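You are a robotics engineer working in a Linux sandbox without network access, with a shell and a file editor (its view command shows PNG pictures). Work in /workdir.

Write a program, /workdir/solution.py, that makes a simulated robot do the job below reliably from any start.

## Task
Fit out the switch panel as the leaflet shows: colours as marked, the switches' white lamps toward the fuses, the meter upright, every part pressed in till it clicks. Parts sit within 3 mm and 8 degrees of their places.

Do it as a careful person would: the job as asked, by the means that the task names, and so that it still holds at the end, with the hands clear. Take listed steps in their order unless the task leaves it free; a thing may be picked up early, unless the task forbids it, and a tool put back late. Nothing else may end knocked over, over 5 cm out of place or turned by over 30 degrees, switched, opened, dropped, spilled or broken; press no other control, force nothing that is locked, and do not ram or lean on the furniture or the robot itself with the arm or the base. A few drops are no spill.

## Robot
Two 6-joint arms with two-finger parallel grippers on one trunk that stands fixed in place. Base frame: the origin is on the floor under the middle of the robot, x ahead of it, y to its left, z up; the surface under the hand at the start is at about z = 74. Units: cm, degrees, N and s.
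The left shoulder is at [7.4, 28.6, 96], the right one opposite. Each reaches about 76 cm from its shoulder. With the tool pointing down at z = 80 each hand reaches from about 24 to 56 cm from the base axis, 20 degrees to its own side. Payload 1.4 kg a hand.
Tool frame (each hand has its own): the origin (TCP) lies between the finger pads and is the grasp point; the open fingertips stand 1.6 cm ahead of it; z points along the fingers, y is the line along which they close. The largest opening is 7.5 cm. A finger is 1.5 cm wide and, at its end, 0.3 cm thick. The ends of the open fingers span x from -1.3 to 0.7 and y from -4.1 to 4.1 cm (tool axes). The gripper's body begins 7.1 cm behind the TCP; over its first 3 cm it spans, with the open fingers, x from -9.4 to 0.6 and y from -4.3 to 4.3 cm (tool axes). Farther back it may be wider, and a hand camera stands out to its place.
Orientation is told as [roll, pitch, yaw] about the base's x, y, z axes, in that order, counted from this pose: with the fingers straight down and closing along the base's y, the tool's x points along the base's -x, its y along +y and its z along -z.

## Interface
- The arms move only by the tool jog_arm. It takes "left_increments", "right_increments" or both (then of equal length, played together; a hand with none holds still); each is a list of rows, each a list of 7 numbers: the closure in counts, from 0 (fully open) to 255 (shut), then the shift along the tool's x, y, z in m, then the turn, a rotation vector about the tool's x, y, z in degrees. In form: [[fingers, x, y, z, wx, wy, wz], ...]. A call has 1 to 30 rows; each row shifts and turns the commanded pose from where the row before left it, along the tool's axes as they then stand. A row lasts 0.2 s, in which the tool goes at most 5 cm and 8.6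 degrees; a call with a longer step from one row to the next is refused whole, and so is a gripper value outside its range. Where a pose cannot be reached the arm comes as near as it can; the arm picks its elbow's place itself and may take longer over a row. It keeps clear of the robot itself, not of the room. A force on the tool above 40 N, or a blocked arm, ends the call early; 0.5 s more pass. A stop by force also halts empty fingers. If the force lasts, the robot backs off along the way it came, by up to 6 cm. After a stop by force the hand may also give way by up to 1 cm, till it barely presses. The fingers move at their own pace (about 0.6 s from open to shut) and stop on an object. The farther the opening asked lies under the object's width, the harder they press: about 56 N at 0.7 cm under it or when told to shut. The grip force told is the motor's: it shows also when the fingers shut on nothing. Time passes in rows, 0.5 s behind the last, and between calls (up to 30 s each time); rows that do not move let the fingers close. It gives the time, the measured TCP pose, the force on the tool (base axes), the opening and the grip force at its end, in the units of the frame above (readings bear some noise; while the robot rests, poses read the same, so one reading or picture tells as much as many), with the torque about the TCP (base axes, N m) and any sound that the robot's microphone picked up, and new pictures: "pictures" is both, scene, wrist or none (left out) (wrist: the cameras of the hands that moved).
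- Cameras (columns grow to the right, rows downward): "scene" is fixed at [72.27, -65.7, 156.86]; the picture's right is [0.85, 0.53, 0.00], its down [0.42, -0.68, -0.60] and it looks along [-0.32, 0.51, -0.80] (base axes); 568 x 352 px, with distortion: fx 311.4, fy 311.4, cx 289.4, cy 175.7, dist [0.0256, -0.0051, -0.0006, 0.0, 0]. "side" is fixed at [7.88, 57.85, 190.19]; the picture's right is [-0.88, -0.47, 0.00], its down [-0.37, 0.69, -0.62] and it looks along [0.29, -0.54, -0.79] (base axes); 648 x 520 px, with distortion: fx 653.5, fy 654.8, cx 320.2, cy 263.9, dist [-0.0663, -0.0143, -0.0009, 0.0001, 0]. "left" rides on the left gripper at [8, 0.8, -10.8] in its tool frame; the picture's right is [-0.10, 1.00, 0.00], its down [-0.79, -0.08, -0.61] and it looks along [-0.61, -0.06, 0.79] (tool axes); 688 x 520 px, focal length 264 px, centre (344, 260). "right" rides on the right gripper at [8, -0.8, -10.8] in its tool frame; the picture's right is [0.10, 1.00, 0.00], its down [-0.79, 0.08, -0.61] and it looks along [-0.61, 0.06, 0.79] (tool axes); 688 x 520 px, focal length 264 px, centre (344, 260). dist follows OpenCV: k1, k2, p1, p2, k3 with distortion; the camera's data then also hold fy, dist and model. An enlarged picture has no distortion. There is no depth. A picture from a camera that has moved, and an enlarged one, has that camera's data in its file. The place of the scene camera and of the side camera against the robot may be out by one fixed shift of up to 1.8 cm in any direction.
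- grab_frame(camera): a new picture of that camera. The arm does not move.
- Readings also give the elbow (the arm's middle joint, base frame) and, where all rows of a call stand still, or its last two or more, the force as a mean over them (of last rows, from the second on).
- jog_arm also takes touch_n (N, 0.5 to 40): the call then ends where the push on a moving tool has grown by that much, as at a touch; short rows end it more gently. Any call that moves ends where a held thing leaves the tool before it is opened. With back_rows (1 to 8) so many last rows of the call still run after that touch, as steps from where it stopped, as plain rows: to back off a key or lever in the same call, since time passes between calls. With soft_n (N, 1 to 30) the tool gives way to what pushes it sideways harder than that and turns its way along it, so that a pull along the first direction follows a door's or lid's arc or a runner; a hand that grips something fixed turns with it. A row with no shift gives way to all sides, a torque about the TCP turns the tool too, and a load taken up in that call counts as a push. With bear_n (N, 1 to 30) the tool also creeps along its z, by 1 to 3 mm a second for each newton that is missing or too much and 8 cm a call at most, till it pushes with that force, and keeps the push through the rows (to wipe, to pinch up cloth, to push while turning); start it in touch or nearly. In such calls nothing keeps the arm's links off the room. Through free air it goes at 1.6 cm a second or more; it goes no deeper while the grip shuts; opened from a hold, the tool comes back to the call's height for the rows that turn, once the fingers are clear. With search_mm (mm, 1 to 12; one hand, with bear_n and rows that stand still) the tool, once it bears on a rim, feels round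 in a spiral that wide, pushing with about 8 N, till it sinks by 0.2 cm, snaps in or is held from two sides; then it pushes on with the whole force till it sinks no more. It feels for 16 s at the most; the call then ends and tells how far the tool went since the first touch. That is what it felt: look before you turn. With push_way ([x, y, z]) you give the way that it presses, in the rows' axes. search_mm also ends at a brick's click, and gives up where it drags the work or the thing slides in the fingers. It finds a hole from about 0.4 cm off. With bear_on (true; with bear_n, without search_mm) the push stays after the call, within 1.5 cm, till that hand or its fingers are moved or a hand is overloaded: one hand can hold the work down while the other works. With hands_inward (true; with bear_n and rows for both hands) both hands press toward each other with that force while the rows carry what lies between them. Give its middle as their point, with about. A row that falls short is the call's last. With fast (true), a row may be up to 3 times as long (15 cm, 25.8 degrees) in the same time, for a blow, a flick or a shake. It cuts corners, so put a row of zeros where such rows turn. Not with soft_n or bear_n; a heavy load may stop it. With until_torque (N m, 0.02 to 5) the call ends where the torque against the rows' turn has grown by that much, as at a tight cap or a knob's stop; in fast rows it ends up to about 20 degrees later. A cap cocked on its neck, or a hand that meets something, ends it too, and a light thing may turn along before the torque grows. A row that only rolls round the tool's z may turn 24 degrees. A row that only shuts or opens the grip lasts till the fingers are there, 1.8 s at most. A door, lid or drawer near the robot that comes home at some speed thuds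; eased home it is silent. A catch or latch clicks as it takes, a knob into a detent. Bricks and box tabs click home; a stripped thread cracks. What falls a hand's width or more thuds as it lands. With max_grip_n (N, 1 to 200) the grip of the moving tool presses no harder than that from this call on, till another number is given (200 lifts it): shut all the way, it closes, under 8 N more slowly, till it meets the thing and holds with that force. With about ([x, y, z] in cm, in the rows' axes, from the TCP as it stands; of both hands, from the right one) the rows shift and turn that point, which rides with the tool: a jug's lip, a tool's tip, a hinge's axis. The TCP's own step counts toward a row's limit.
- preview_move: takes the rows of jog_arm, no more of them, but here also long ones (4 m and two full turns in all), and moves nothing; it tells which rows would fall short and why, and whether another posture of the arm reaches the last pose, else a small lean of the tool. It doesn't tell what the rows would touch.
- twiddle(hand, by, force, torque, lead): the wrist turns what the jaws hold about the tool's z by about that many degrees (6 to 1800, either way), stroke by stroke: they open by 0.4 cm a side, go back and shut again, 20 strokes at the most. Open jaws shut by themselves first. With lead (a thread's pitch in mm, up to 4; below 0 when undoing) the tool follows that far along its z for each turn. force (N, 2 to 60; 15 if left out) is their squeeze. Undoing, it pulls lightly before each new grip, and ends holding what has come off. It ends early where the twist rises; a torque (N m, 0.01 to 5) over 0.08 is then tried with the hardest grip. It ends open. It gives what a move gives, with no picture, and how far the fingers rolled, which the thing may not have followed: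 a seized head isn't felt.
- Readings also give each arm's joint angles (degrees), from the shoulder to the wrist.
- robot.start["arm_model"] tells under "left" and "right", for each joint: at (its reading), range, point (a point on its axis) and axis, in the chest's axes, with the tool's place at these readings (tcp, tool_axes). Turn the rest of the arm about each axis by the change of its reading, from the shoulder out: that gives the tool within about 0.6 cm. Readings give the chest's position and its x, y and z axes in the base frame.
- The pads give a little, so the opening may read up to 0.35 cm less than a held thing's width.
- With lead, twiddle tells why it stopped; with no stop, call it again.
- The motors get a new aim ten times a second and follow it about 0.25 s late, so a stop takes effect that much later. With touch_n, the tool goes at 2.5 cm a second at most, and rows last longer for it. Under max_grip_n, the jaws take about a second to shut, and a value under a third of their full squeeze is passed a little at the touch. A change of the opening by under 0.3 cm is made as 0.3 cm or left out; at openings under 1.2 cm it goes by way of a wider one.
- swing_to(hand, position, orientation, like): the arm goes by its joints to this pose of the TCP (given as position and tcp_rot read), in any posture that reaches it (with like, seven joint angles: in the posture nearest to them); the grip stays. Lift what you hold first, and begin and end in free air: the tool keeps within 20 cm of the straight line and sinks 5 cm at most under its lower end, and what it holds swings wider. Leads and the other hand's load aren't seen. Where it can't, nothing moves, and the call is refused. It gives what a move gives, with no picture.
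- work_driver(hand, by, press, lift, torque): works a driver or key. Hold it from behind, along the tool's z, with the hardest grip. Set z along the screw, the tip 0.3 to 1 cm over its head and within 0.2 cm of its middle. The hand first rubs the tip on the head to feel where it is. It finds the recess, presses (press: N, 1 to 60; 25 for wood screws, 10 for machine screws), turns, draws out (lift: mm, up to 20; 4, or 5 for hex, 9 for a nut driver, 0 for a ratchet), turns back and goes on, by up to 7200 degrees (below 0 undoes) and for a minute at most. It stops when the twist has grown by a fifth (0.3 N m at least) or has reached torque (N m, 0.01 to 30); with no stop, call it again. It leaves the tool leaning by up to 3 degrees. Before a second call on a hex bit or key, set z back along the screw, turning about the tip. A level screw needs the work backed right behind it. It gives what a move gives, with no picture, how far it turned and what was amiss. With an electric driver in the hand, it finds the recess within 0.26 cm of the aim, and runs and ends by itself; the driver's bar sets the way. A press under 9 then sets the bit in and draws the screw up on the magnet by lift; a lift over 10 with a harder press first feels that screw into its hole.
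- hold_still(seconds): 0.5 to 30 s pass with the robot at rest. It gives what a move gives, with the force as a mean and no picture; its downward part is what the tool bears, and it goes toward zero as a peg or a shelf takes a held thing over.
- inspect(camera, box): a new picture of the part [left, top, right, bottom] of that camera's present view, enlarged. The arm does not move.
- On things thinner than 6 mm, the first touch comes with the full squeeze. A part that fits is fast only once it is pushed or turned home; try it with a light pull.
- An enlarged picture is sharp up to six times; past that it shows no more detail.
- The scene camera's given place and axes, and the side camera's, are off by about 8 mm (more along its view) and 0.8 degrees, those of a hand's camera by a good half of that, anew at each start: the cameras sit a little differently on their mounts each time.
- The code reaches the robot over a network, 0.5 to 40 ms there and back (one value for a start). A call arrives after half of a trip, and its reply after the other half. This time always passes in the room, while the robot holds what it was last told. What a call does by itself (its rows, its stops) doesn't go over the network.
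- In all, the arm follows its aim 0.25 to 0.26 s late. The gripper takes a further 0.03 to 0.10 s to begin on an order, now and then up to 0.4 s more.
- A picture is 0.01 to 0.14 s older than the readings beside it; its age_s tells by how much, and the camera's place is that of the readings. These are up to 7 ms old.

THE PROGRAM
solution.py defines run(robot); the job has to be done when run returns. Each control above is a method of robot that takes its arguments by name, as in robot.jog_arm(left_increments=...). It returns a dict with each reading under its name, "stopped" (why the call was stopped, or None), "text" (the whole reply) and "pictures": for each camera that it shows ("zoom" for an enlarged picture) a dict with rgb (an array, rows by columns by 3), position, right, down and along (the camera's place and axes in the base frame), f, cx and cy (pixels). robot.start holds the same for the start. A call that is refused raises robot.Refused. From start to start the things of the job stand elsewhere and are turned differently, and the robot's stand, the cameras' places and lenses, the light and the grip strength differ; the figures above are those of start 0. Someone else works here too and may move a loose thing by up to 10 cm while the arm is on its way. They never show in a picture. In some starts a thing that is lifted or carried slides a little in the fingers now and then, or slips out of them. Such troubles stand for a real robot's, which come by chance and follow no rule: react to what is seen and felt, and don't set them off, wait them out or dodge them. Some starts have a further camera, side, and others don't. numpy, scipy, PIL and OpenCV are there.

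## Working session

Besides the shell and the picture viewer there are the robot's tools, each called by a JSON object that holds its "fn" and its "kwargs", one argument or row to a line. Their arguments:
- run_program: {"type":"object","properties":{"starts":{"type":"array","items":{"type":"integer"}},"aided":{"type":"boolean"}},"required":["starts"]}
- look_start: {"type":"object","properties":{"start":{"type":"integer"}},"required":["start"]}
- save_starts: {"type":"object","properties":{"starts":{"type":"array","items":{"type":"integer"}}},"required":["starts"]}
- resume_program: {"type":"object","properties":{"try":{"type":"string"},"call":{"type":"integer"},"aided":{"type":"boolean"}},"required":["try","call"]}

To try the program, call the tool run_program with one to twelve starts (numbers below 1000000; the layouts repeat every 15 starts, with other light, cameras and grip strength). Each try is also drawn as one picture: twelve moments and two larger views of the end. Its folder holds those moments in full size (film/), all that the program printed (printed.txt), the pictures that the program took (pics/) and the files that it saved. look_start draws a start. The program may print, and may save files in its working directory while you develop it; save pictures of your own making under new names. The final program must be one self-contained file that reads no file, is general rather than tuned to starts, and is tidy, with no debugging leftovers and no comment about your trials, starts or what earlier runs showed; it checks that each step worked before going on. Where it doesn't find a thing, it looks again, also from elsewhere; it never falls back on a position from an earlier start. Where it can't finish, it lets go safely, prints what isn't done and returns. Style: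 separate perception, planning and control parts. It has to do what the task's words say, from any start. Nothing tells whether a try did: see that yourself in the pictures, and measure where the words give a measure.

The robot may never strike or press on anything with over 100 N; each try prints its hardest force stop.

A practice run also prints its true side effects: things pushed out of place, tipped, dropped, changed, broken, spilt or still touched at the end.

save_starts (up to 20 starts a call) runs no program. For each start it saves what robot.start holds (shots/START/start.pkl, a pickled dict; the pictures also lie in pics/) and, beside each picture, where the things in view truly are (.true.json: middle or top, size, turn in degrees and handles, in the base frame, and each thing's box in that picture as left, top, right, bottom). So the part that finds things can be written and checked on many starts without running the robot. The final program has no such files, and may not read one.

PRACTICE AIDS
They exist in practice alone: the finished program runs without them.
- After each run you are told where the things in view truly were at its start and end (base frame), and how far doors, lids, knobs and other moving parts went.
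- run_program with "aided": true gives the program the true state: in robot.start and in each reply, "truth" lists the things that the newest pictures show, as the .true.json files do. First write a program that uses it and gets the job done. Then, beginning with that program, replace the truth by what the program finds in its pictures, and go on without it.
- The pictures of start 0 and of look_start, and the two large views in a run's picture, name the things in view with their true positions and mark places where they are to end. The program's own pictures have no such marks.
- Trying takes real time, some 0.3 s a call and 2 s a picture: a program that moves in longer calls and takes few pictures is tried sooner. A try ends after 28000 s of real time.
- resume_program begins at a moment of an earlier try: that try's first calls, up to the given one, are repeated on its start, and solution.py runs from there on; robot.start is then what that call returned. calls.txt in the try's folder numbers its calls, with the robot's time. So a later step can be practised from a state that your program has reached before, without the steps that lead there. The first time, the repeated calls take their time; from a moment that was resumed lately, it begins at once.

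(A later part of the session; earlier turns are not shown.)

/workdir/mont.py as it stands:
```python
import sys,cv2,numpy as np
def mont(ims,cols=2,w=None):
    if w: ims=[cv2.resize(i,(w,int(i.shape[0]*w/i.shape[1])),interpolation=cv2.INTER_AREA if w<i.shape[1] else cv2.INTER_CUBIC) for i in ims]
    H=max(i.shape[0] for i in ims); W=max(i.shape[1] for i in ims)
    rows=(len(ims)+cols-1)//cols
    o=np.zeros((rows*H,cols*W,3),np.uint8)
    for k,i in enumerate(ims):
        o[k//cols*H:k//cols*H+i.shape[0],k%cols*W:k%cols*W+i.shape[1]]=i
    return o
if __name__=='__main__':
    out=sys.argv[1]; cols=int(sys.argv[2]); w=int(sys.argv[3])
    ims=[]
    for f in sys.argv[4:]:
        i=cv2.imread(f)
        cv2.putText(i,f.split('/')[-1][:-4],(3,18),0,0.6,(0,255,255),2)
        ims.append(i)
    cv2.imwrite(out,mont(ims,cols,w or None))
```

View /workdir/v/a.png

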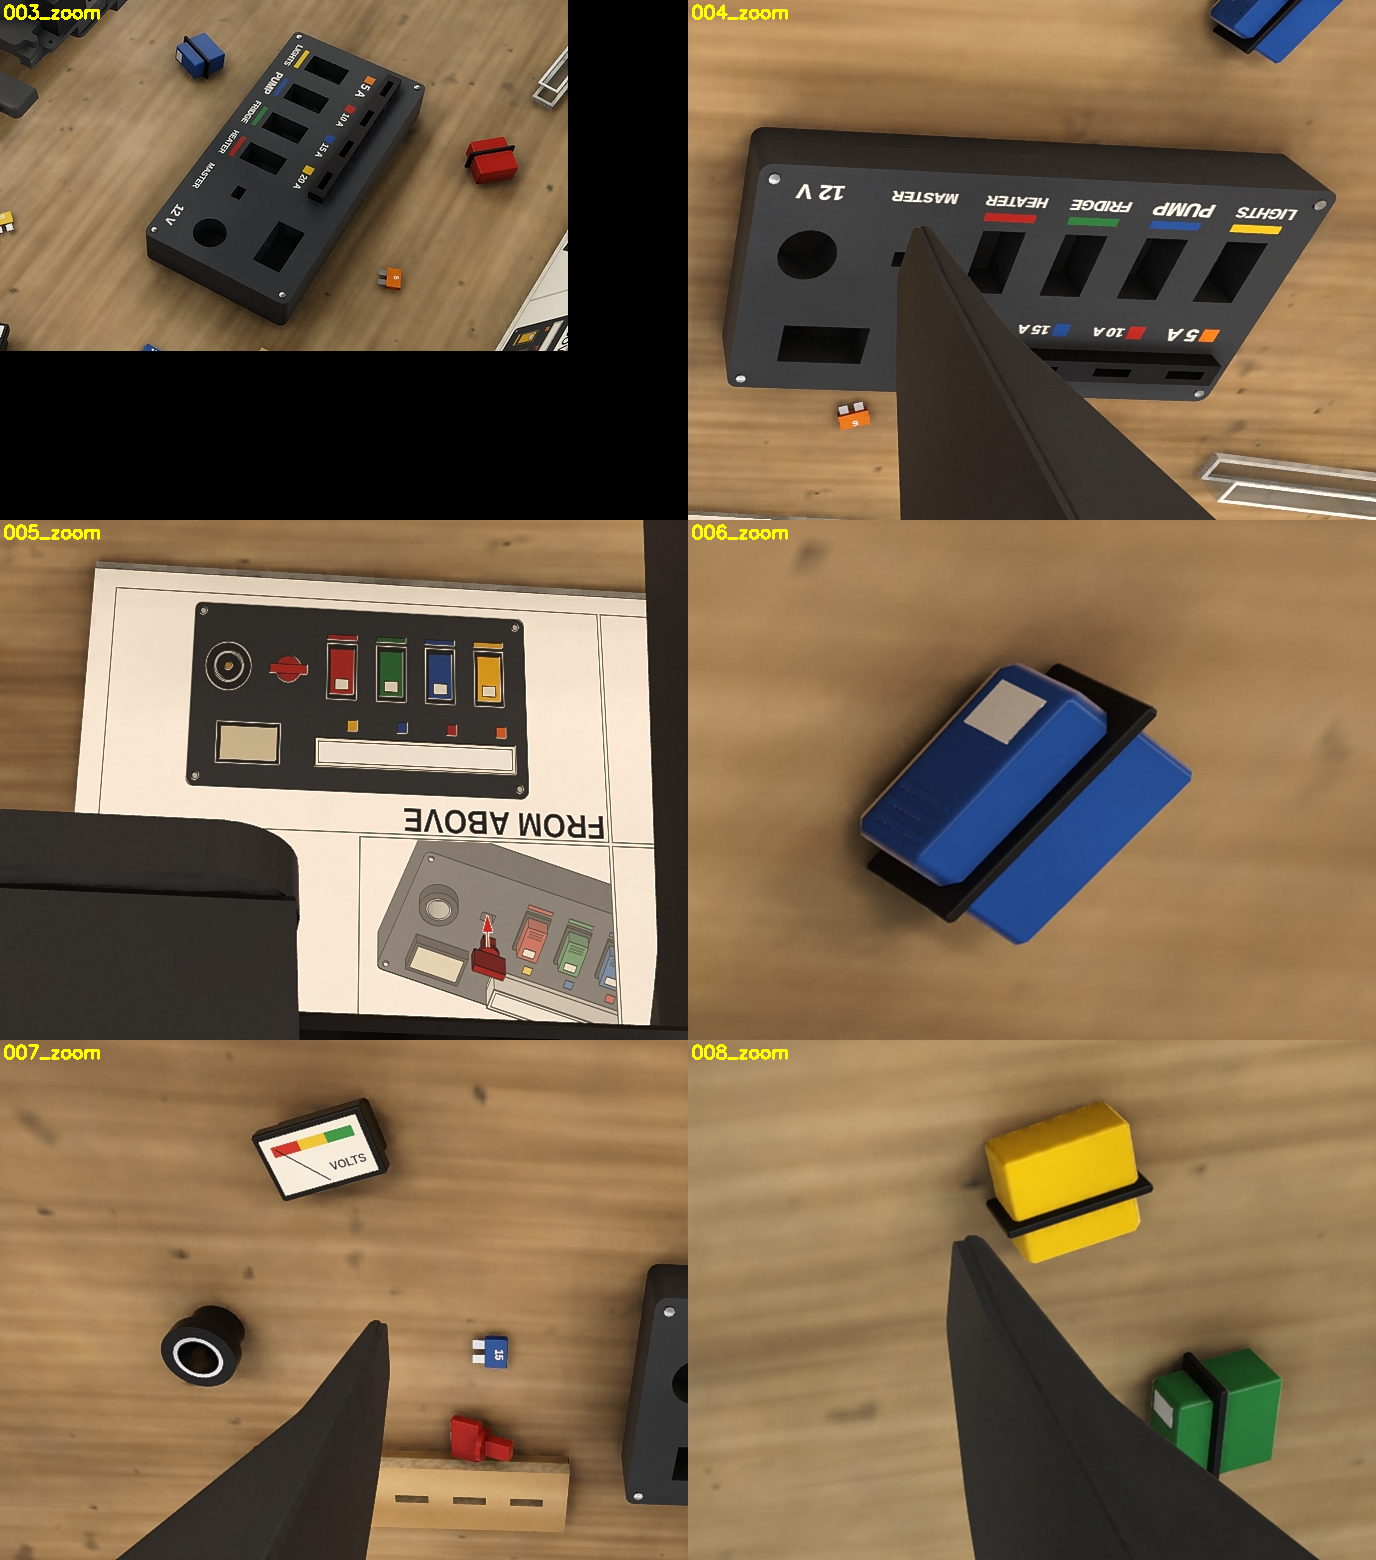

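```bash
cd /workdir; python3 - <<'E'
import pickle,cv2,numpy as np
from mont import mont
for cam in ['scene','right']:
    ims=[]
    for s in range(15):
        st=pickle.load(open(f'shots/{s}/start.pkl','rb'))
        i=st['pictures'][cam]['rgb'][:,:,::-1].copy()
        if cam=='right': i=i[:400]
        cv2.putText(i,str(s),(3,22),0,0.8,(0,255,255),2)
        ims.append(i)
    cv2.imwrite(f'v/all_{cam}.png',mont(ims,3,540))
E
```

```text
(no output)
```

View /workdir/v/all_scene.png

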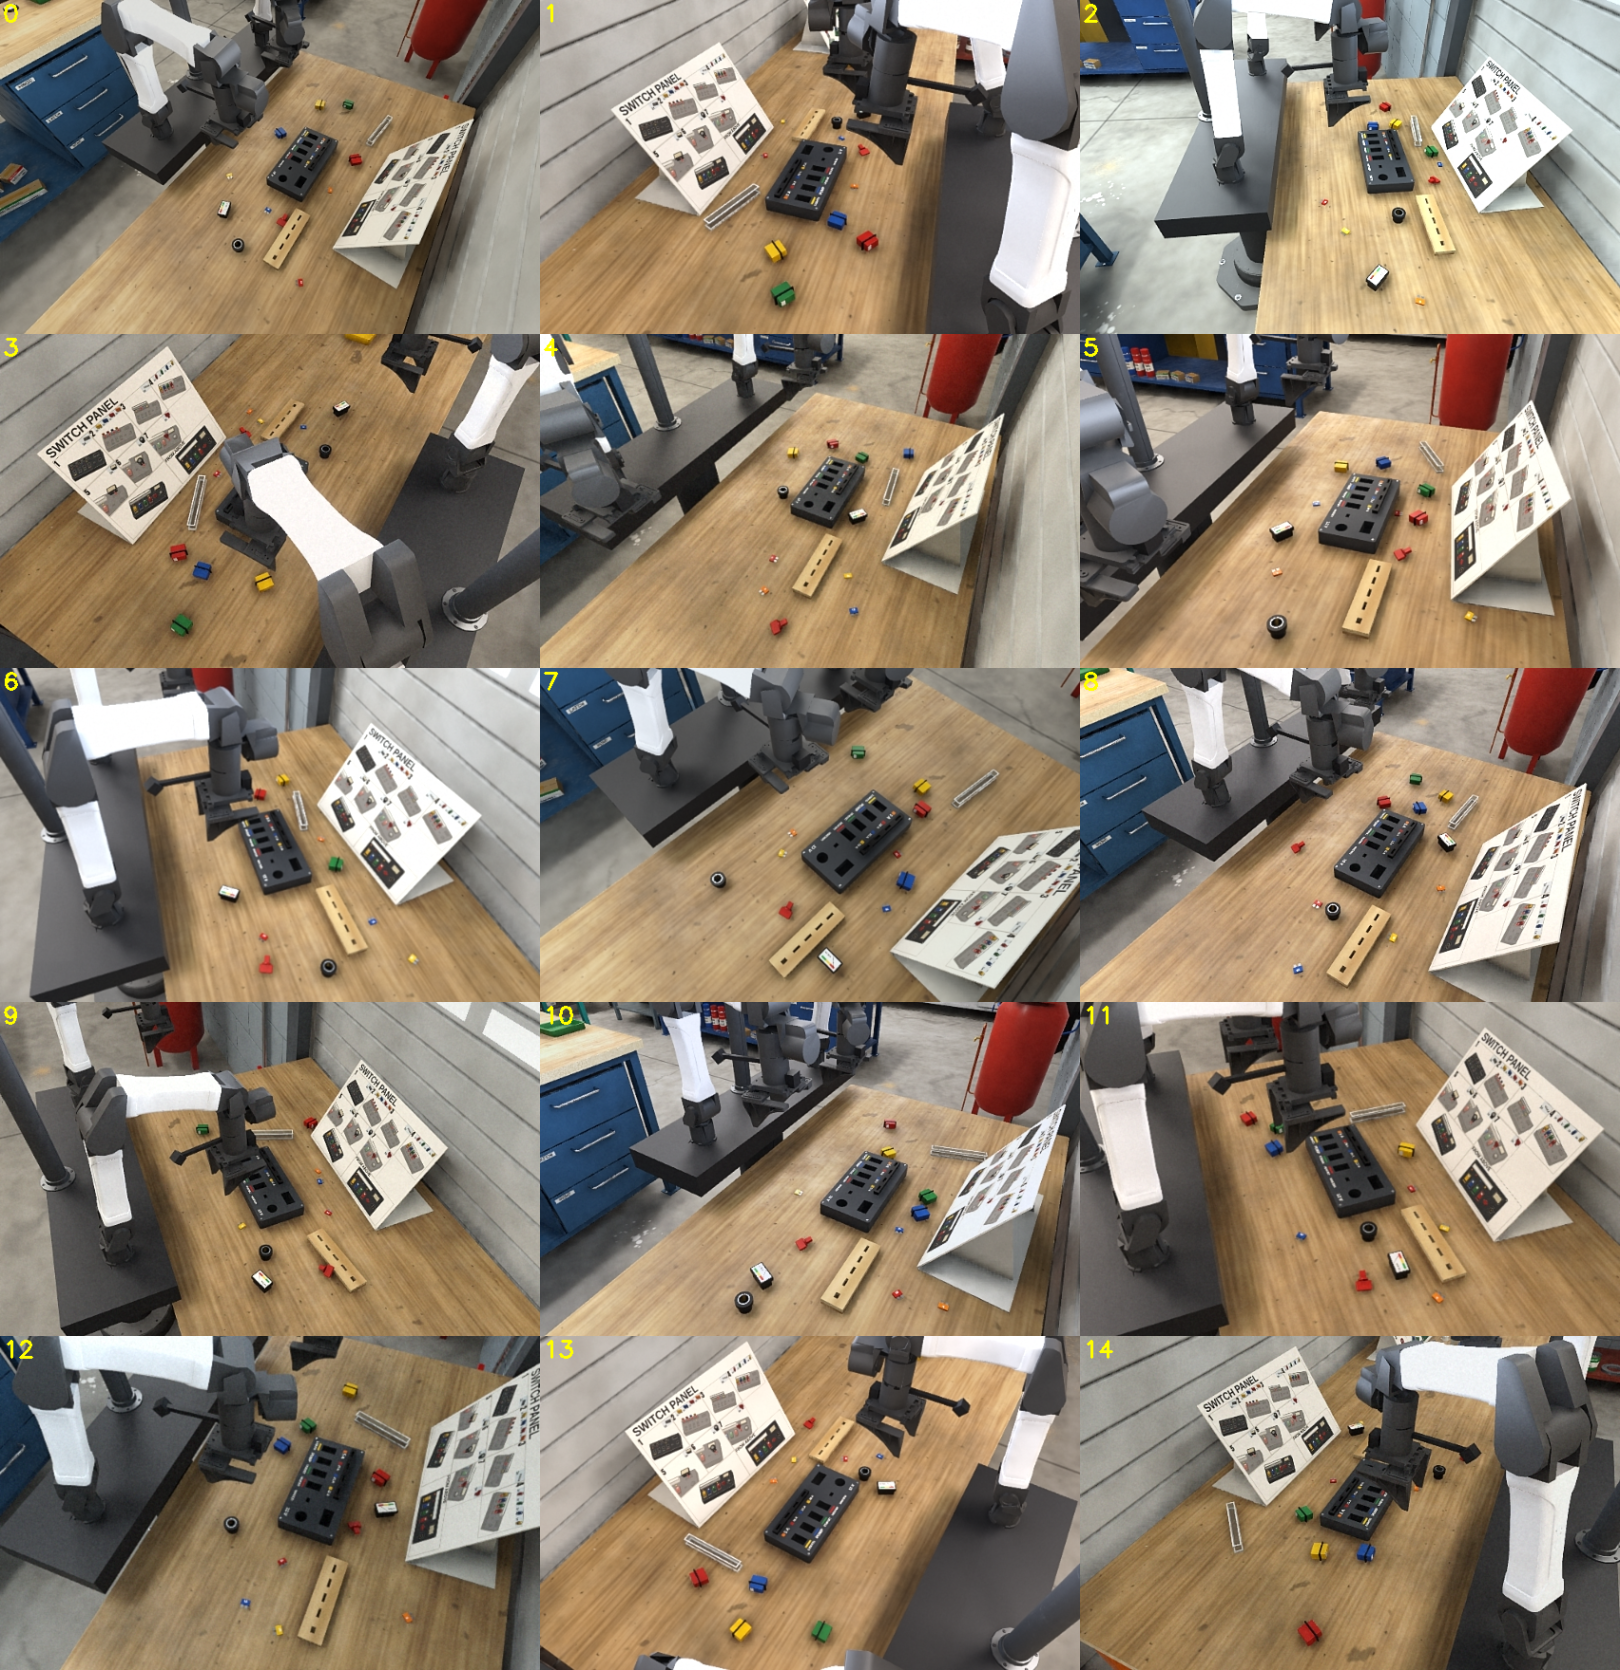

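View /workdir/v/all_right.png

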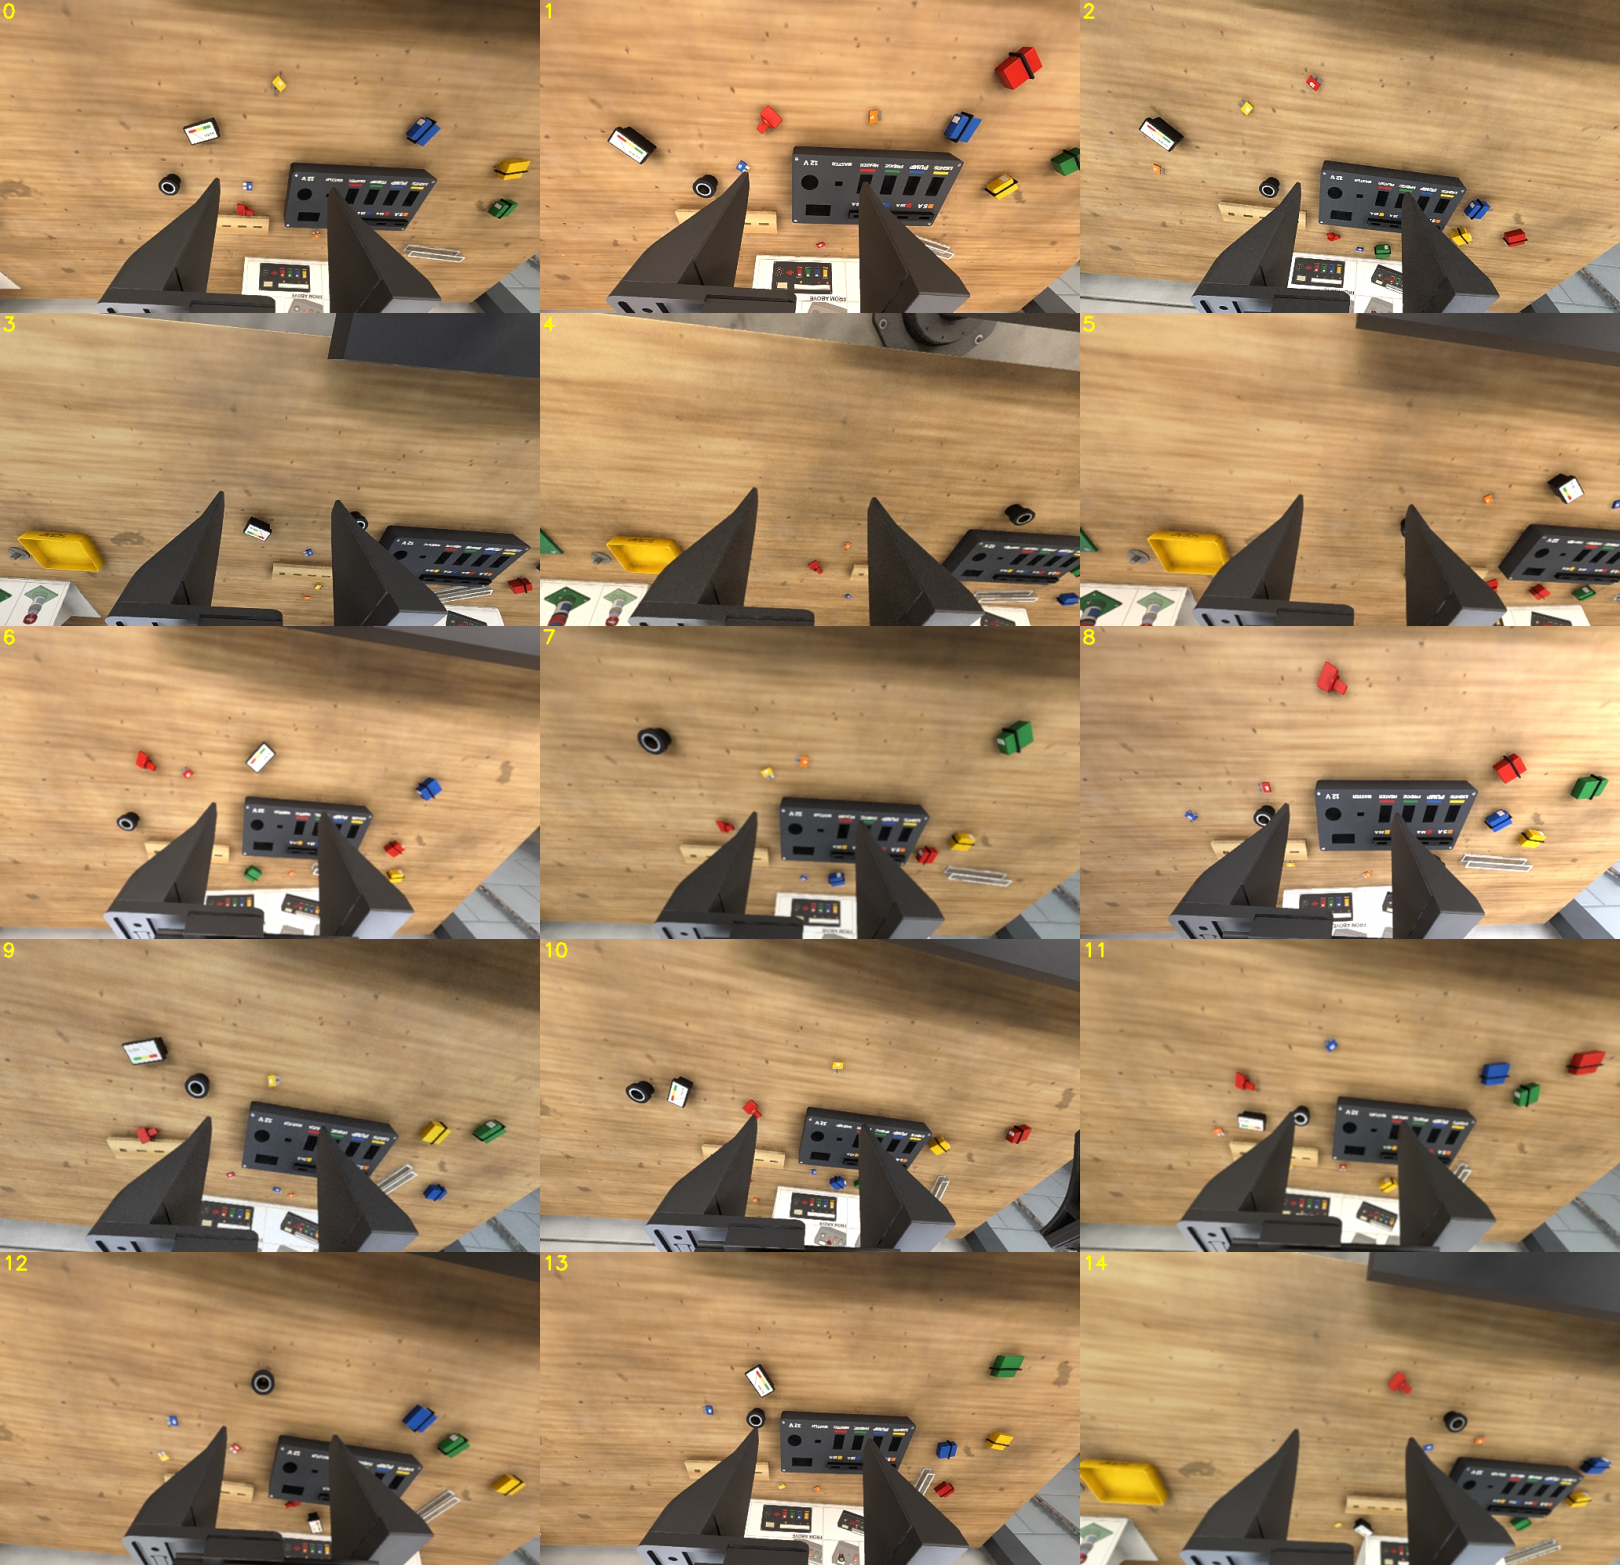

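```bash
cd /workdir; mkdir -p dev; cat > dev/k0.py <<'E'
import pickle,numpy as np
from scipy.spatial.transform import Rotation as Ro
np.set_printoptions(precision=3,suppress=True,linewidth=150)
for s in (0,2,7):
  st=pickle.load(open(f'/workdir/shots/{s}/start.pkl','rb'))
  for h in ('left','right'):
    m=st['arm_model'][h]
    P=np.array(m['point']);A=np.array(m['axis']);at=np.array(m['at'])
    q=np.array([0,0,0,90,0,90,0.])
    R=np.eye(3);t=np.zeros(3);o=[]
    for i in range(7):
        if i==2: continue
        o.append((R@P[i]+t,R@A[i]))
        r=Ro.from_rotvec(A[i]/np.linalg.norm(A[i])*np.radians(q[i]-at[i])).as_matrix()
        t=R@(P[i]-r@P[i])+t;R=R@r
    if s==0 or h=='right':
        print(s,h)
        for p,a in o: print('  ',p,a)
        print('  tcp',R@np.array(m['tcp'])+t,(R@np.array(m['tool_axes']).T).T.ravel())
    p=st['pictures'][h]
    Rt=np.array(m['tool_axes']).T
    print(' cam',Rt.T@(p['position']-np.array(st[h+'_position'])),Rt.T@p['right'],Rt.T@p['down'],Rt.T@p['along'])
    R0=np.diag([-1,1,-1.])
    print(' rot',np.abs(Ro.from_euler('xyz',st[h+'_tcp_rot'],degrees=True).as_matrix()@R0-Rt).max())
E
python3 dev/k0.py
```

```text
0 left
   [ 6.   30.   -4.09] [ 0.  0. -1.]
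   [ 8.001 29.996  0.   ] [-0.  1.  0.]
   [ 7.999 29.994 26.402] [-0.  1. -0.]
   [32.501 29.996 32.395] [-0.  1.  0.]
   [39.896 30.003 36.346] [-0. -0.  1.]
   [43.423 30.004 32.391] [-1. -0.  0.]
  tcp [56.526 30.002 27.991] [ 0. -0. -1. -0.  1. -0.  1.  0. -0.]
 cam [  7.974   0.863 -10.841] [-0.098  0.995  0.   ] [-0.787 -0.077 -0.613] [-0.61 -0.06  0.79]
 rot 0.0008101141423151807
0 right
   [  6.   -30.    -4.09] [0. 0. 1.]
   [  8.002 -30.001   0.   ] [-0.  1.  0.]
   [  8.002 -30.001  26.398] [-0.  1.  0.]
   [ 32.503 -29.993  32.401] [-0.  1.  0.]
   [ 39.904 -29.997  36.351] [-0. -0. -1.]
   [ 43.434 -29.996  32.393] [ 1. -0. -0.]
  tcp [ 56.532 -29.997  27.992] [-0. -0. -1.  0.  1. -0.  1. -0. -0.]
 cam [  8.02   -0.838 -10.798] [0.097 0.995 0.001] [-0.787  0.077 -0.613] [-0.61   0.059  0.79 ]
 rot 0.0006
 cam [  7.969   0.733 -10.802] [-0.097  0.995  0.   ] [-0.787 -0.076 -0.612] [-0.609 -0.06   0.791]
 rot 0.0007562746906552807
2 right
   [  6.   -30.    -4.09] [0. 0. 1.]
   [  8.002 -29.997   0.   ] [-0.  1.  0.]
   [  7.997 -29.998  26.397] [-0.  1. -0.]
   [ 32.502 -29.993  32.399] [-0.  1. -0.]
   [ 39.895 -30.002  36.351] [-0. -0. -1.]
   [ 43.433 -30.001  32.398] [ 1.  0. -0.]
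  tcp [ 56.527 -29.997  27.997] [-0. -0. -1. -0.  1. -0.  1.  0. -0.]
 cam [  7.96   -0.73  -10.818] [0.099 0.995 0.   ] [-0.787  0.078 -0.612] [-0.609  0.06   0.791]
 rot 0.0007518100405427279
 cam [  7.978   0.684 -10.852] [-0.099  0.995 -0.001] [-0.787 -0.078 -0.612] [-0.609 -0.06   0.791]
 rot 0.0012794202334598186
7 right
   [  6.   -30.    -4.09] [0. 0. 1.]
   [  7.997 -29.998   0.   ] [0. 1. 0.]
   [  8.004 -29.996  26.404] [ 0.  1. -0.]
   [ 32.501 -30.     32.404] [ 0.  1. -0.]
   [ 39.905 -29.998  36.35 ] [-0. -0. -1.]
   [ 43.439 -30.004  32.403] [ 1. -0. -0.]
  tcp [ 56.531 -30.002  28.001] [-0. -0. -1.  0.  1. -0.  1. -0. -0.]
 cam [  7.97   -0.707 -10.822] [ 0.096  0.995 -0.001] [-0.787  0.076 -0.612] [-0.609  0.06   0.791]
 rot 0.0008283268996889595
```

```bash
cd /workdir; cat > dev/kin.py <<'E'
import numpy as np
from scipy.spatial.transform import Rotation as Ro
DOWN=np.diag([-1.,1,-1])
SIDE={'left':1.,'right':-1.}
def rot(v): return Ro.from_rotvec(np.radians(v)).as_matrix()
def rotvec(R): return np.degrees(Ro.from_matrix(R).as_rotvec())
def pose(R,t):
    T=np.eye(4);T[:3,:3]=R;T[:3,3]=t;return T
def inv(T):
    R=T[:3,:3].T;return pose(R,-R@T[:3,3])
def rpy2R(r): return Ro.from_euler('xyz',r,degrees=True).as_matrix()@DOWN
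def R2rpy(R): return Ro.from_matrix(R@DOWN).as_euler('xyz',degrees=True)
def canon(h,q):
    q=np.array(q,float)[[0,1,3,4,5,6]]-[0,0,0,0,90,0]
    if h=='left': q=q*[-1,1,1,1,-1,-1]
    return q
def fk(h,q,frames=False):
    T=pose(rot([0,0,q[0]]),[6,30*SIDE[h],96]);F=[T]
    T=T@pose(rot([0,q[1],0]),[2,0,0]);F.append(T)
    T=T@pose(rot([0,q[2]-90,0]),[0,0,26.4]);F.append(T)
    T=T@pose(rot([0,q[3],0]),[24.5,0,6]);F.append(T)
    T=T@pose(rot([0,0,-q[4]]),[7.4,0,0]);F.append(T)
    T=T@pose(rot([q[5],0,0]),[0,0,0]);F.append(T)
    T=T@pose(rot([0,90,0]),[16.63,0,-4.4]);F.append(T)
    return F if frames else T
LO=np.array([-148,-88,2,-88,-88,-118.]);HI=np.array([148,118,175,88,88,118.])
def ik(h,T):
    R=T[:3,:3];W=T[:3,3]-16.63*R[:,2]-4.4*R[:,0]-[6,30*SIDE[h],96]
    a=np.arctan2(W[1],W[0]);Rl=rot([0,0,-np.degrees(a)])@R
    z=Rl[:,2];y=np.arcsin(-z[1]);ph=np.arctan2(-z[2],z[0])
    M=(rot([0,np.degrees(ph),0])@rot([0,0,-np.degrees(y)])).T@Rl@rot([0,-90,0])
    r=np.arctan2(M[2,1],M[1,1])
    u=np.hypot(W[0],W[1])-2-7.4*np.cos(ph);w=W[2]+7.4*np.sin(ph)
    d=np.hypot(u,w);l1=26.4;l2=np.hypot(24.5,6)
    c=(d*d-l1*l1-l2*l2)/(2*l1*l2)
    if abs(c)>1: return None
    b=np.arccos(c);s=np.arctan2(u,w)-np.arctan2(l2*np.sin(b),l1+l2*np.cos(b))
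    e=np.degrees(b+np.arctan2(6,24.5));s=np.degrees(s)
    return np.array([np.degrees(a),s,e,np.degrees(ph)-s-e+90,np.degrees(y),np.degrees(r)])
def ok(q,m=2): return q is not None and (q>LO+m).all() and (q<HI-m).all()
def tool(p,az=0,tilt=0,roll=0):
    return pose(rot([0,0,az])@rot([0,-tilt,0])@DOWN@rot([0,0,roll]),p)
def camT(p): return pose(np.array([p['right'],p['down'],p['along']],float).T,p['position'])
if __name__=='__main__':
    import pickle
    np.set_printoptions(precision=2,suppress=True)
    st=pickle.load(open('/workdir/shots/1/start.pkl','rb'))
    for h in SIDE:
        q=canon(h,st[h+'_joint angles']);T=fk(h,q)
        print(T[:3,3],st[h+'_position'],R2rpy(T[:3,:3]),st[h+'_tcp_rot'],q,ik(h,T))
    q=np.array([20,30,60,10,40,-70.]);print(ik('left',fk('left',q)))
E
python3 dev/kin.py
cat > dev/rob.py <<'E'
import numpy as np,pickle
from kin import *
np.set_printoptions(precision=2,suppress=True,linewidth=160)
class Rob:
    def __init__(s,robot):
        s.r=robot;s.last=robot.start;s.log=[];s.grip={'left':0,'right':0}
    def T(s,h): return pose(rpy2R(s.last[h+'_tcp_rot']),s.last[h+'_position'])
    def q(s,h): return canon(h,s.last[h+'_joint angles'])
    def call(s,name,tag=None,**k):
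        r=getattr(s.r,name)(**k)
        if 'left_position' in r or 'right_position' in r: s.last={**s.last,**r}
        s.log.append(dict(name=name,tag=tag,args=k,reply=r,state={k:v for k,v in s.last.items() if k!='pictures'}))
        return r
    def save(s): pickle.dump(s.log,open('log.pkl','wb'))
    def rows(s,h,Ts,T0):
        o=[]
        for T in Ts:
            D=inv(T0)@T;o.append([s.grip[h],*(D[:3,3]/100),*rotvec(D[:3,:3])]);T0=T
        return [[float(x) for x in r] for r in o]
    def jog(s,h,rows,**k):
        return s.call('jog_arm',**{h+'_increments':rows},**k)
    def goto(s,h,T,step=3,**k):
        q1=ik(h,T);assert ok(q1),(q1,T)
        q0=s.q(h);T0=s.T(h)
        n=1
        while True:
            Ts=[fk(h,q0+(q1-q0)*i/n) for i in range(1,n+1)]
            rows=s.rows(h,Ts,T0);A=np.array(rows)
            if np.linalg.norm(A[:,1:4],axis=1).max()<step/100 and np.linalg.norm(A[:,4:],axis=1).max()<8: break
            n+=1
        for i in range(0,n,30): r=s.jog(h,rows[i:i+30],**k)
        e=inv(T)@s.T(h)
        print(h,'goto',T[:3,3],'err',s.T(h)[:3,3]-T[:3,3],rotvec(e[:3,:3]),'dq',s.q(h)-q1,'F',r[h+'_ft_force'],r['stopped'])
        return r
E
cat > solution.py <<'E'
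import sys,time; sys.path.insert(0,'/workdir/dev')
from rob import *
def run(robot):
    R=Rob(robot);t0=time.time()
    for i in range(3):
        r=R.jog('right',[[0,0,0,0,0,0,0]]*2);print(R.T('right')[:3,3],R.q('right'))
    print(r['text']);print(r.keys())
    R.goto('left',tool([30,35,100]))
    R.goto('right',tool([45,-15,92],20,10))
    for i in range(3):
        r=R.jog('right',[[0,0,0,0,0,0,0]]*2);print(R.T('right')[:3,3],R.q('right'))
    for d in [(0.001,0,0)]*8+[(-0.001,0,0)]*8+[(0,0.001,0)]*8+[(0,-0.001,0)]*8+[(0,0,0.001)]*8+[(0,0,-0.001)]*8:
        r=R.jog('right',[[0,*d,0,0,0]]);print(d,R.T('right')[:3,3],R.q('right'),r['right_ft_force'])
    print(time.time()-t0)
    r=R.call('grab_frame',camera='right');print(r['text'],r.keys())
    print(time.time()-t0)
    r=R.call('inspect',camera='right',box=[250,100,450,250]);print(r['text'],r.keys())
    print(time.time()-t0)
    R.save()
E
```

```text
[ 25.94   6.97 100.75] [25.95, 6.97, 100.78] [ 0.52  1.29 -0.39] [0.5, 1.3, -0.4] [-43.2  15.5  80.9  84.9   0.5 -42.8] [-43.2  15.5  80.9  84.9   0.5 -42.8]
[ 36.92 -21.52  97.01] [36.87, -21.53, 97.03] [ 0.93 -0.91  0.2 ] [1.0, -0.9, 0.2] [13.2 19.1 84.3 75.5 -0.7 13. ] [13.2 19.1 84.3 75.5 -0.7 13. ]
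[ 20.  30.  60.  10.  40. -70.]
```

{"fn": "run_program", "kwargs": {
  "starts": [0]
}}

```text
start 0: the program ran to its end; ended at 45 s after 58 calls; force stops 0; side effects: none; picture: runs/004_start0/film.png
truly, at the start (base frame, cm): yellow panel switch middle [40.3, 19.5, 75.2], turned -166.0 degrees; orange panel fuse middle [60.8, -14.7, 74.2], turned 112.0 degrees; blue panel switch middle [34.3, -2.0, 75.2], turned 66.0 degrees; red panel fuse middle [66.6, -45.4, 74.2], turned 127.0 degrees; green panel switch middle [49.9, 25.4, 75.2], turned 95.0 degrees; blue panel fuse middle [47.5, -31.6, 74.2], turned 180.0 degrees; red panel switch middle [63.3, 0.7, 75.2], turned -47.0 degrees; yellow panel fuse middle [29.2, -27.2, 74.2], turned -131.0 degrees; volt meter middle [36.2, -38.8, 75.4], turned 109.0 degrees; round power outlet middle [46.8, -46.1, 75.5], turned -113.0 degrees; master key middle [53.5, -32.0, 74.9], turned -1.0 degrees; fuse cover middle [65.6, 18.2, 75.2], turned -97.0 degrees; switch panel middle [48.5, -10.0, 76.4], turned -90.0 degrees; fuse block middle [57.5, -36.2, 74.8], turned -90.0 degrees
truly, at the end (base frame, cm): yellow panel switch middle [40.3, 19.5, 75.2], turned -166.0 degrees; orange panel fuse middle [60.8, -14.7, 74.2], turned 112.0 degrees; blue panel switch middle [34.3, -2.0, 75.2], turned 66.0 degrees; red panel fuse middle [66.6, -45.4, 74.2], turned 127.0 degrees; green panel switch middle [49.9, 25.4, 75.2], turned 95.0 degrees; blue panel fuse middle [47.5, -31.6, 74.2], turned 180.0 degrees; red panel switch middle [63.3, 0.7, 75.2], turned -47.0 degrees; yellow panel fuse middle [29.2, -27.2, 74.2], turned -131.0 degrees; volt meter middle [36.2, -38.8, 75.4], turned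 109.0 degrees; round power outlet middle [46.8, -46.1, 75.5], turned -113.0 degrees; master key middle [53.5, -32.0, 74.9], turned -1.0 degrees; fuse cover middle [65.6, 18.2, 75.2], turned -97.0 degrees; switch panel middle [48.5, -10.0, 76.4], turned -90.0 degrees; fuse block middle [57.5, -36.2, 74.8], turned -90.0 degrees; panel leaflet middle [80.9, -11.7, 87.3], turned -93.0 degrees
25] [21.5 33.4 73.4 62.6 -0.2  1.5] [-2.9, -1.2, -1.0]
(0, 0.001, 0) [ 44.82 -14.42  92.26] [21.7 33.4 73.4 62.6 -0.1  1.7] [-3.4, -2.3, -1.1]
(0, -0.001, 0) [ 44.82 -14.42  92.26] [21.6 33.4 73.4 62.6 -0.2  1.7] [-2.5, -1.5, -0.1]
(0, -0.001, 0) [ 44.83 -14.44  92.26] [21.6 33.4 73.4 62.6 -0.2  1.6] [-3.0, -1.4, -0.7]
(0, -0.001, 0) [ 44.84 -14.45  92.26] [21.6 33.4 73.4 62.6 -0.2  1.6] [-2.6, -1.6, -0.2]
(0, -0.001, 0) [ 44.87 -14.51  92.24] [21.5 33.4 73.4 62.6 -0.2  1.6] [-1.3, -0.6, 0.0]
(0, -0.001, 0) [ 44.88 -14.57  92.23] [21.4 33.4 73.4 62.6 -0.2  1.6] [-2.8, -0.8, -0.8]
(0, -0.001, 0) [ 44.9  -14.6   92.23] [21.3 33.4 73.4 62.6 -0.2  1.6] [-1.4, -0.9, -0.6]
(0, -0.001, 0) [ 44.89 -14.67  92.26] [21.3 33.5 73.4 62.6 -0.2  1.5] [-3.0, -1.6, -1.0]
(0, -0.001, 0) [ 44.94 -14.76  92.25] [21.2 33.5 73.4 62.6 -0.2  1.3] [-3.7, -0.4, -1.3]
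(0, 0, 0.001) [ 44.94 -14.76  92.25] [21.2 33.5 73.4 62.6 -0.2  1.4] [-2.0, -0.7, 0.5]
(0, 0, 0.001) [ 44.94 -14.75  92.25] [21.2 33.5 73.4 62.6 -0.2  1.4] [-2.1, -0.3, -0.3]
(0, 0, 0.001) [ 44.94 -14.75  92.24] [21.2 33.5 73.4 62.6 -0.2  1.4] [-0.8, 0.6, 0.0]
(0, 0, 0.001) [ 44.94 -14.75  92.23] [21.2 33.5 73.4 62.6 -0.2  1.4] [-0.3, 0.3, 0.8]
(0, 0, 0.001) [ 44.94 -14.76  92.21] [21.2 33.5 73.4 62.6 -0.2  1.4] [0.5, 0.6, 0.5]
(0, 0, 0.001) [ 44.95 -14.75  92.12] [21.2 33.6 73.4 62.5 -0.2  1.4] [-0.7, 2.0, 1.5]
(0, 0, 0.001) [ 44.98 -14.73  92.1 ] [21.2 33.6 73.5 62.4 -0.2  1.4] [-0.6, -0.7, 1.2]
(0, 0, 0.001) [ 45.02 -14.74  91.98] [21.2 33.8 73.5 62.3 -0.2  1.3] [-0.6, -0.4, 2.1]
(0, 0, -0.001) [ 44.99 -14.74  91.97] [21.2 33.8 73.5 62.3 -0.2  1.3] [-0.3, 0.4, 1.0]
(0, 0, -0.001) [ 44.99 -14.74  91.97] [21.2 33.8 73.5 62.3 -0.2  1.3] [0.8, 0.2, 0.6]
(0, 0, -0.001) [ 44.99 -14.75  91.98] [21.2 33.8 73.5 62.3 -0.2  1.3] [-0.7, -0.4, -0.4]
(0, 0, -0.001) [ 44.99 -14.75  91.98] [21.2 33.8 73.5 62.3 -0.2  1.3] [0.0, 0.7, 0.2]
(0, 0, -0.001) [ 44.99 -14.76  91.98] [21.1 33.8 73.5 62.3 -0.2  1.3] [-0.5, -0.2, -0.5]
(0, 0, -0.001) [ 44.99 -14.76  91.99] [21.1 33.8 73.5 62.3 -0.2  1.3] [-1.7, -0.3, 0.0]
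(0, 0, -0.001) [ 44.99 -14.76  91.99] [21.1 33.8 73.5 62.3 -0.2  1.3] [-2.0, -0.4, -1.4]
(0, 0, -0.001) [ 44.99 -14.77  92.  ] [21.1 33.8 73.5 62.4 -0.2  1.3] [-1.4, -0.1, 0.2]
22.922215938568115
taken dict_keys(['stopped', 'text', 'taken', 'pictures'])
23.520939588546753
3.44 times; it has an f, cx and cy of its own dict_keys(['stopped', 'text', '3.44 times; it has an f, cx and cy of its own', 'pictures'])
24.01778531074524
```

```bash
cd /workdir; head -50 runs/004_start0/printed.txt; ls runs/004_start0
```

```text
[ 32.36 -28.44  99.53] [ 2.6  7.2 93.4 78.7 -0.6  2.6]
[ 32.36 -28.44  99.53] [ 2.6  7.2 93.4 78.7 -0.6  2.6]
[ 32.36 -28.44  99.53] [ 2.6  7.2 93.4 78.7 -0.6  2.6]
time: 2.8
left_position: [27.32, 4.14, 99.92]
left_tcp_rot: [-0.3, -1.2, -0.2]
left_ft_force: [0.0, -0.5, 0.7]
left_mean force: [0.1, -0.28, 0.0]
left_ft_torque: [0.0, 0.02, -0.04]
left_opening: 7.5
left_finger_force: 0.1
left_joint angles: [45.5, 19.9, 0.0, 76.5, 82.5, 90.6, 45.2]
left_elbow: [13.71, 22.2, 120.81]
right_position: [32.36, -28.44, 99.53]
right_tcp_rot: [0.6, -0.7, 0.0]
right_ft_force: [-0.7, -0.5, -0.3]
right_mean force: [0.17, -0.38, -0.07]
right_ft_torque: [0.01, 0.03, -0.01]
right_opening: 7.5
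right_finger_force: 0.0
right_joint angles: [2.6, 7.2, 0.0, 93.4, 78.7, 89.4, 2.6]
right_elbow: [11.28, -29.79, 122.21]
right joints allow a turn about the tool's z of: [120.0, -120.0]
chest position: [-0.02, -0.01, 96.0]
chest axes: [[1.0, 0.0, 0.0], [0.0, 1.0, 0.0], [0.0, 0.0, 1.0]]
dict_keys(['stopped', 'text', 'time', 'left_position', 'left_tcp_rot', 'left_ft_force', 'left_mean force', 'left_ft_torque', 'left_opening', 'left_finger_force', 'left_joint angles', 'left_elbow', 'right_position', 'right_tcp_rot', 'right_ft_force', 'right_mean force', 'right_ft_torque', 'right_opening', 'right_finger_force', 'right_joint angles', 'right_elbow', "right joints allow a turn about the tool's z of", 'chest position', 'chest axes', 'pictures'])
left goto [ 30.  35. 100.] err [-0.1   0.03 -0.02] [-0.8   1.1  -0.09] dq [-0.48  0.68 -0.41  0.74 -1.   -0.58] F [2.9, -0.5, 0.8] None
right goto [ 45. -15.  92.] err [-0.44 -0.4   0.46] [-0.27  0.6   0.79] dq [-0.5  -0.8   0.33  1.07 -0.37  0.31] F [-0.7, -0.9, 0.2] None
[ 44.55 -15.39  92.45] [20.5 33.2 73.4 64.1 -0.2  1.3]
[ 44.56 -15.39  92.45] [20.5 33.2 73.3 64.1 -0.2  1.3]
[ 44.56 -15.38  92.45] [20.6 33.2 73.3 64.1 -0.2  1.3]
(0.001, 0, 0) [ 44.57 -15.3   92.43] [20.7 33.2 73.3 63.9 -0.2  1.3] [-1.7, -0.6, 0.3]
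(0.001, 0, 0) [ 44.74 -15.25  92.44] [20.6 33.2 73.4 63.5 -0.2  1.3] [1.2, 0.8, 0.7]
(0.001, 0, 0) [ 44.74 -15.23  92.43] [20.7 33.2 73.4 63.5 -0.2  1.3] [0.4, 1.2, 1.2]
(0.001, 0, 0) [ 44.65 -15.27  92.26] [20.7 33.2 73.8 63.2 -0.2  1.3] [2.4, 1.2, 1.2]
(0.001, 0, 0) [ 44.53 -15.3   92.04] [20.7 33.2 74.3 63.  -0.2  1.3] [2.0, -0.2, 0.8]
(0.001, 0, 0) [ 44.37 -15.36  91.77] [20.7 33.1 75.  62.6 -0.2  1.3] [5.0, 1.3, 1.5]
(0.001, 0, 0) [ 44.35 -15.36  91.76] [20.7 33.1 75.  62.7 -0.2  1.3] [3.7, 1.6, 1.9]
(0.001, 0, 0) [ 44.1  -15.37  91.4 ] [20.8 33.1 75.9 62.3 -0.2  1.3] [4.2, 0.7, 1.6]
(-0.001, 0, 0) [ 44.1  -15.38  91.39] [20.8 33.1 75.9 62.3 -0.2  1.3] [2.2, 0.3, -0.4]
(-0.001, 0, 0) [ 44.1  -15.37  91.39] [20.8 33.1 75.9 62.3 -0.2  1.3] [0.1, -0.4, -0.9]
(-0.001, 0, 0) [ 44.18 -15.41  91.46] [20.7 33.1 75.7 62.4 -0.2  1.3] [-4.8, -1.4, -2.3]
(-0.001, 0, 0) [ 44.26 -15.32  91.54] [20.8 33.1 75.5 62.3 -0.2  1.3] [-2.1, -0.2, -1.2]
(-0.001, 0, 0) [ 44.47 -15.22  91.73] [20.8 33.2 75.  62.3 -0.2  1.3] [-7.4, -3.1, -1.6]
(-0.001, 0, 0) [ 44.57 -15.18  91.81] [20.8 33.2 74.8 62.3 -0.2  1.3] [-4.4, -2.3, -2.3]
(-0.001, 0, 0) [ 44.86 -15.09  92.12] [20.8 33.2 74.1 62.4 -0.2  1.3] [-3.8, -1.0, -1.1]
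(-0.001, 0, 0) [ 45.04 -15.02  92.25] [20.8 33.4 73.5 62.5 -0.2  1.3] [-3.6, -1.8, -1.3]
(0, 0.001, 0) [ 45.04 -15.    92.25] [20.8 33.4 73.5 62.5 -0.2  1.3] [-2.7, -2.8, -1.1]
(0, 0.001, 0) [ 44.99 -14.96  92.23] [20.9 33.4 73.5 62.6 -0.2  1.3] [-2.7, -1.1, -0.7]
(0, 0.001, 0) [ 44.97 -14.91  92.24] [21.  33.4 73.5 62.6 -0.2  1.3] [-3.1, -2.4, -1.4]
calls.txt
film
film.png
log.pkl
pics
printed.txt
solution.py
```

```bash
cd /workdir; cat >> dev/rob.py <<'E'
def project(p,X):
    T=inv(camT(p));Y=np.asarray(X,float)@T[:3,:3].T+T[:3,3]
    return Y[...,:2]/Y[...,2:]*p['f']+[p['cx'],p['cy']]
CAM={'right':pose(np.array([[0.098,0.995,0],[-0.787,0.077,-0.612],[-0.609,0.06,0.791]]).T,[7.97,-0.76,-10.82]),
     'left':pose(np.array([[-0.098,0.995,0],[-0.787,-0.077,-0.612],[-0.609,-0.06,0.791]]).T,[7.97,0.76,-10.82])}
def proj_hand(h,T,X):
    C=inv(T@CAM[h]);Y=np.asarray(X,float)@C[:3,:3].T+C[:3,3]
    return Y[...,:2]/np.maximum(Y[...,2:],1e-3)*263.9+[344,260]
def boxof(uv,m=10):
    b=np.r_[uv.min(0)-m,uv.max(0)+m];return [int(x) for x in np.clip(b,0,[687,519,687,519])]
def corners(c,s): return np.array(c)+np.array([[a,b,d] for a in(-.5,.5) for b in(-.5,.5) for d in(-.5,.5)])*s
def lowest(T):
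    P=np.array([[-9.5,4.5,-7],[-9.5,-4.5,-7],[10,3,-10],[10,-3,-10],[0,4.2,1.7],[0,-4.2,1.7],[-4,6,-7],[-4,-6,-7]])
    return (P@T[:3,:3].T+T[:3,3])[:,2].min()
def _sw(s,h,T,**k):
    r=s.call('swing_to',hand=h,position=[float(x) for x in T[:3,3]],orientation=[float(x) for x in R2rpy(T[:3,:3])],**k)
    return r
Rob.swing=_sw
E
cat > solution.py <<'E'
import sys,time; sys.path.insert(0,'/workdir/dev')
from rob import *
def run(robot):
    R=Rob(robot);t0=time.time()
    rng=np.random.default_rng(1)
    PC=corners([48.5,-10,76.4],[13.6,27,4.8])
    for h,o in (('right','left'),('left','right')):
        R.swing(o,tool([28,45*SIDE[o],103]))
        n=0
        while n<24:
            T=tool([rng.uniform(32,58),rng.uniform(-28,12),rng.uniform(84,100)])
            T[:3,:3]=rot([rng.uniform(-45,45),rng.uniform(-40,30),0])@rot([0,0,rng.uniform(-110,110)])@DOWN
            q=ik(h,T)
            if not ok(q,5) or q[2]<28 or lowest(T)<86: continue
            uv=proj_hand(h,T,PC)
            if uv.min()<15 or uv[:,0].max()>673 or uv[:,1].max()>300: continue
            q0=R.q(h)
            if min(lowest(fk(h,q0+(q-q0)*a)) for a in np.linspace(0,1,12))<84: continue
            n+=1
            R.goto(h,T)
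            R.call('inspect',tag=(h,q),camera=h,box=boxof(proj_hand(h,R.T(h),PC),15))
    print(time.time()-t0)
    R.save()
E
```

```text
(no output)
```

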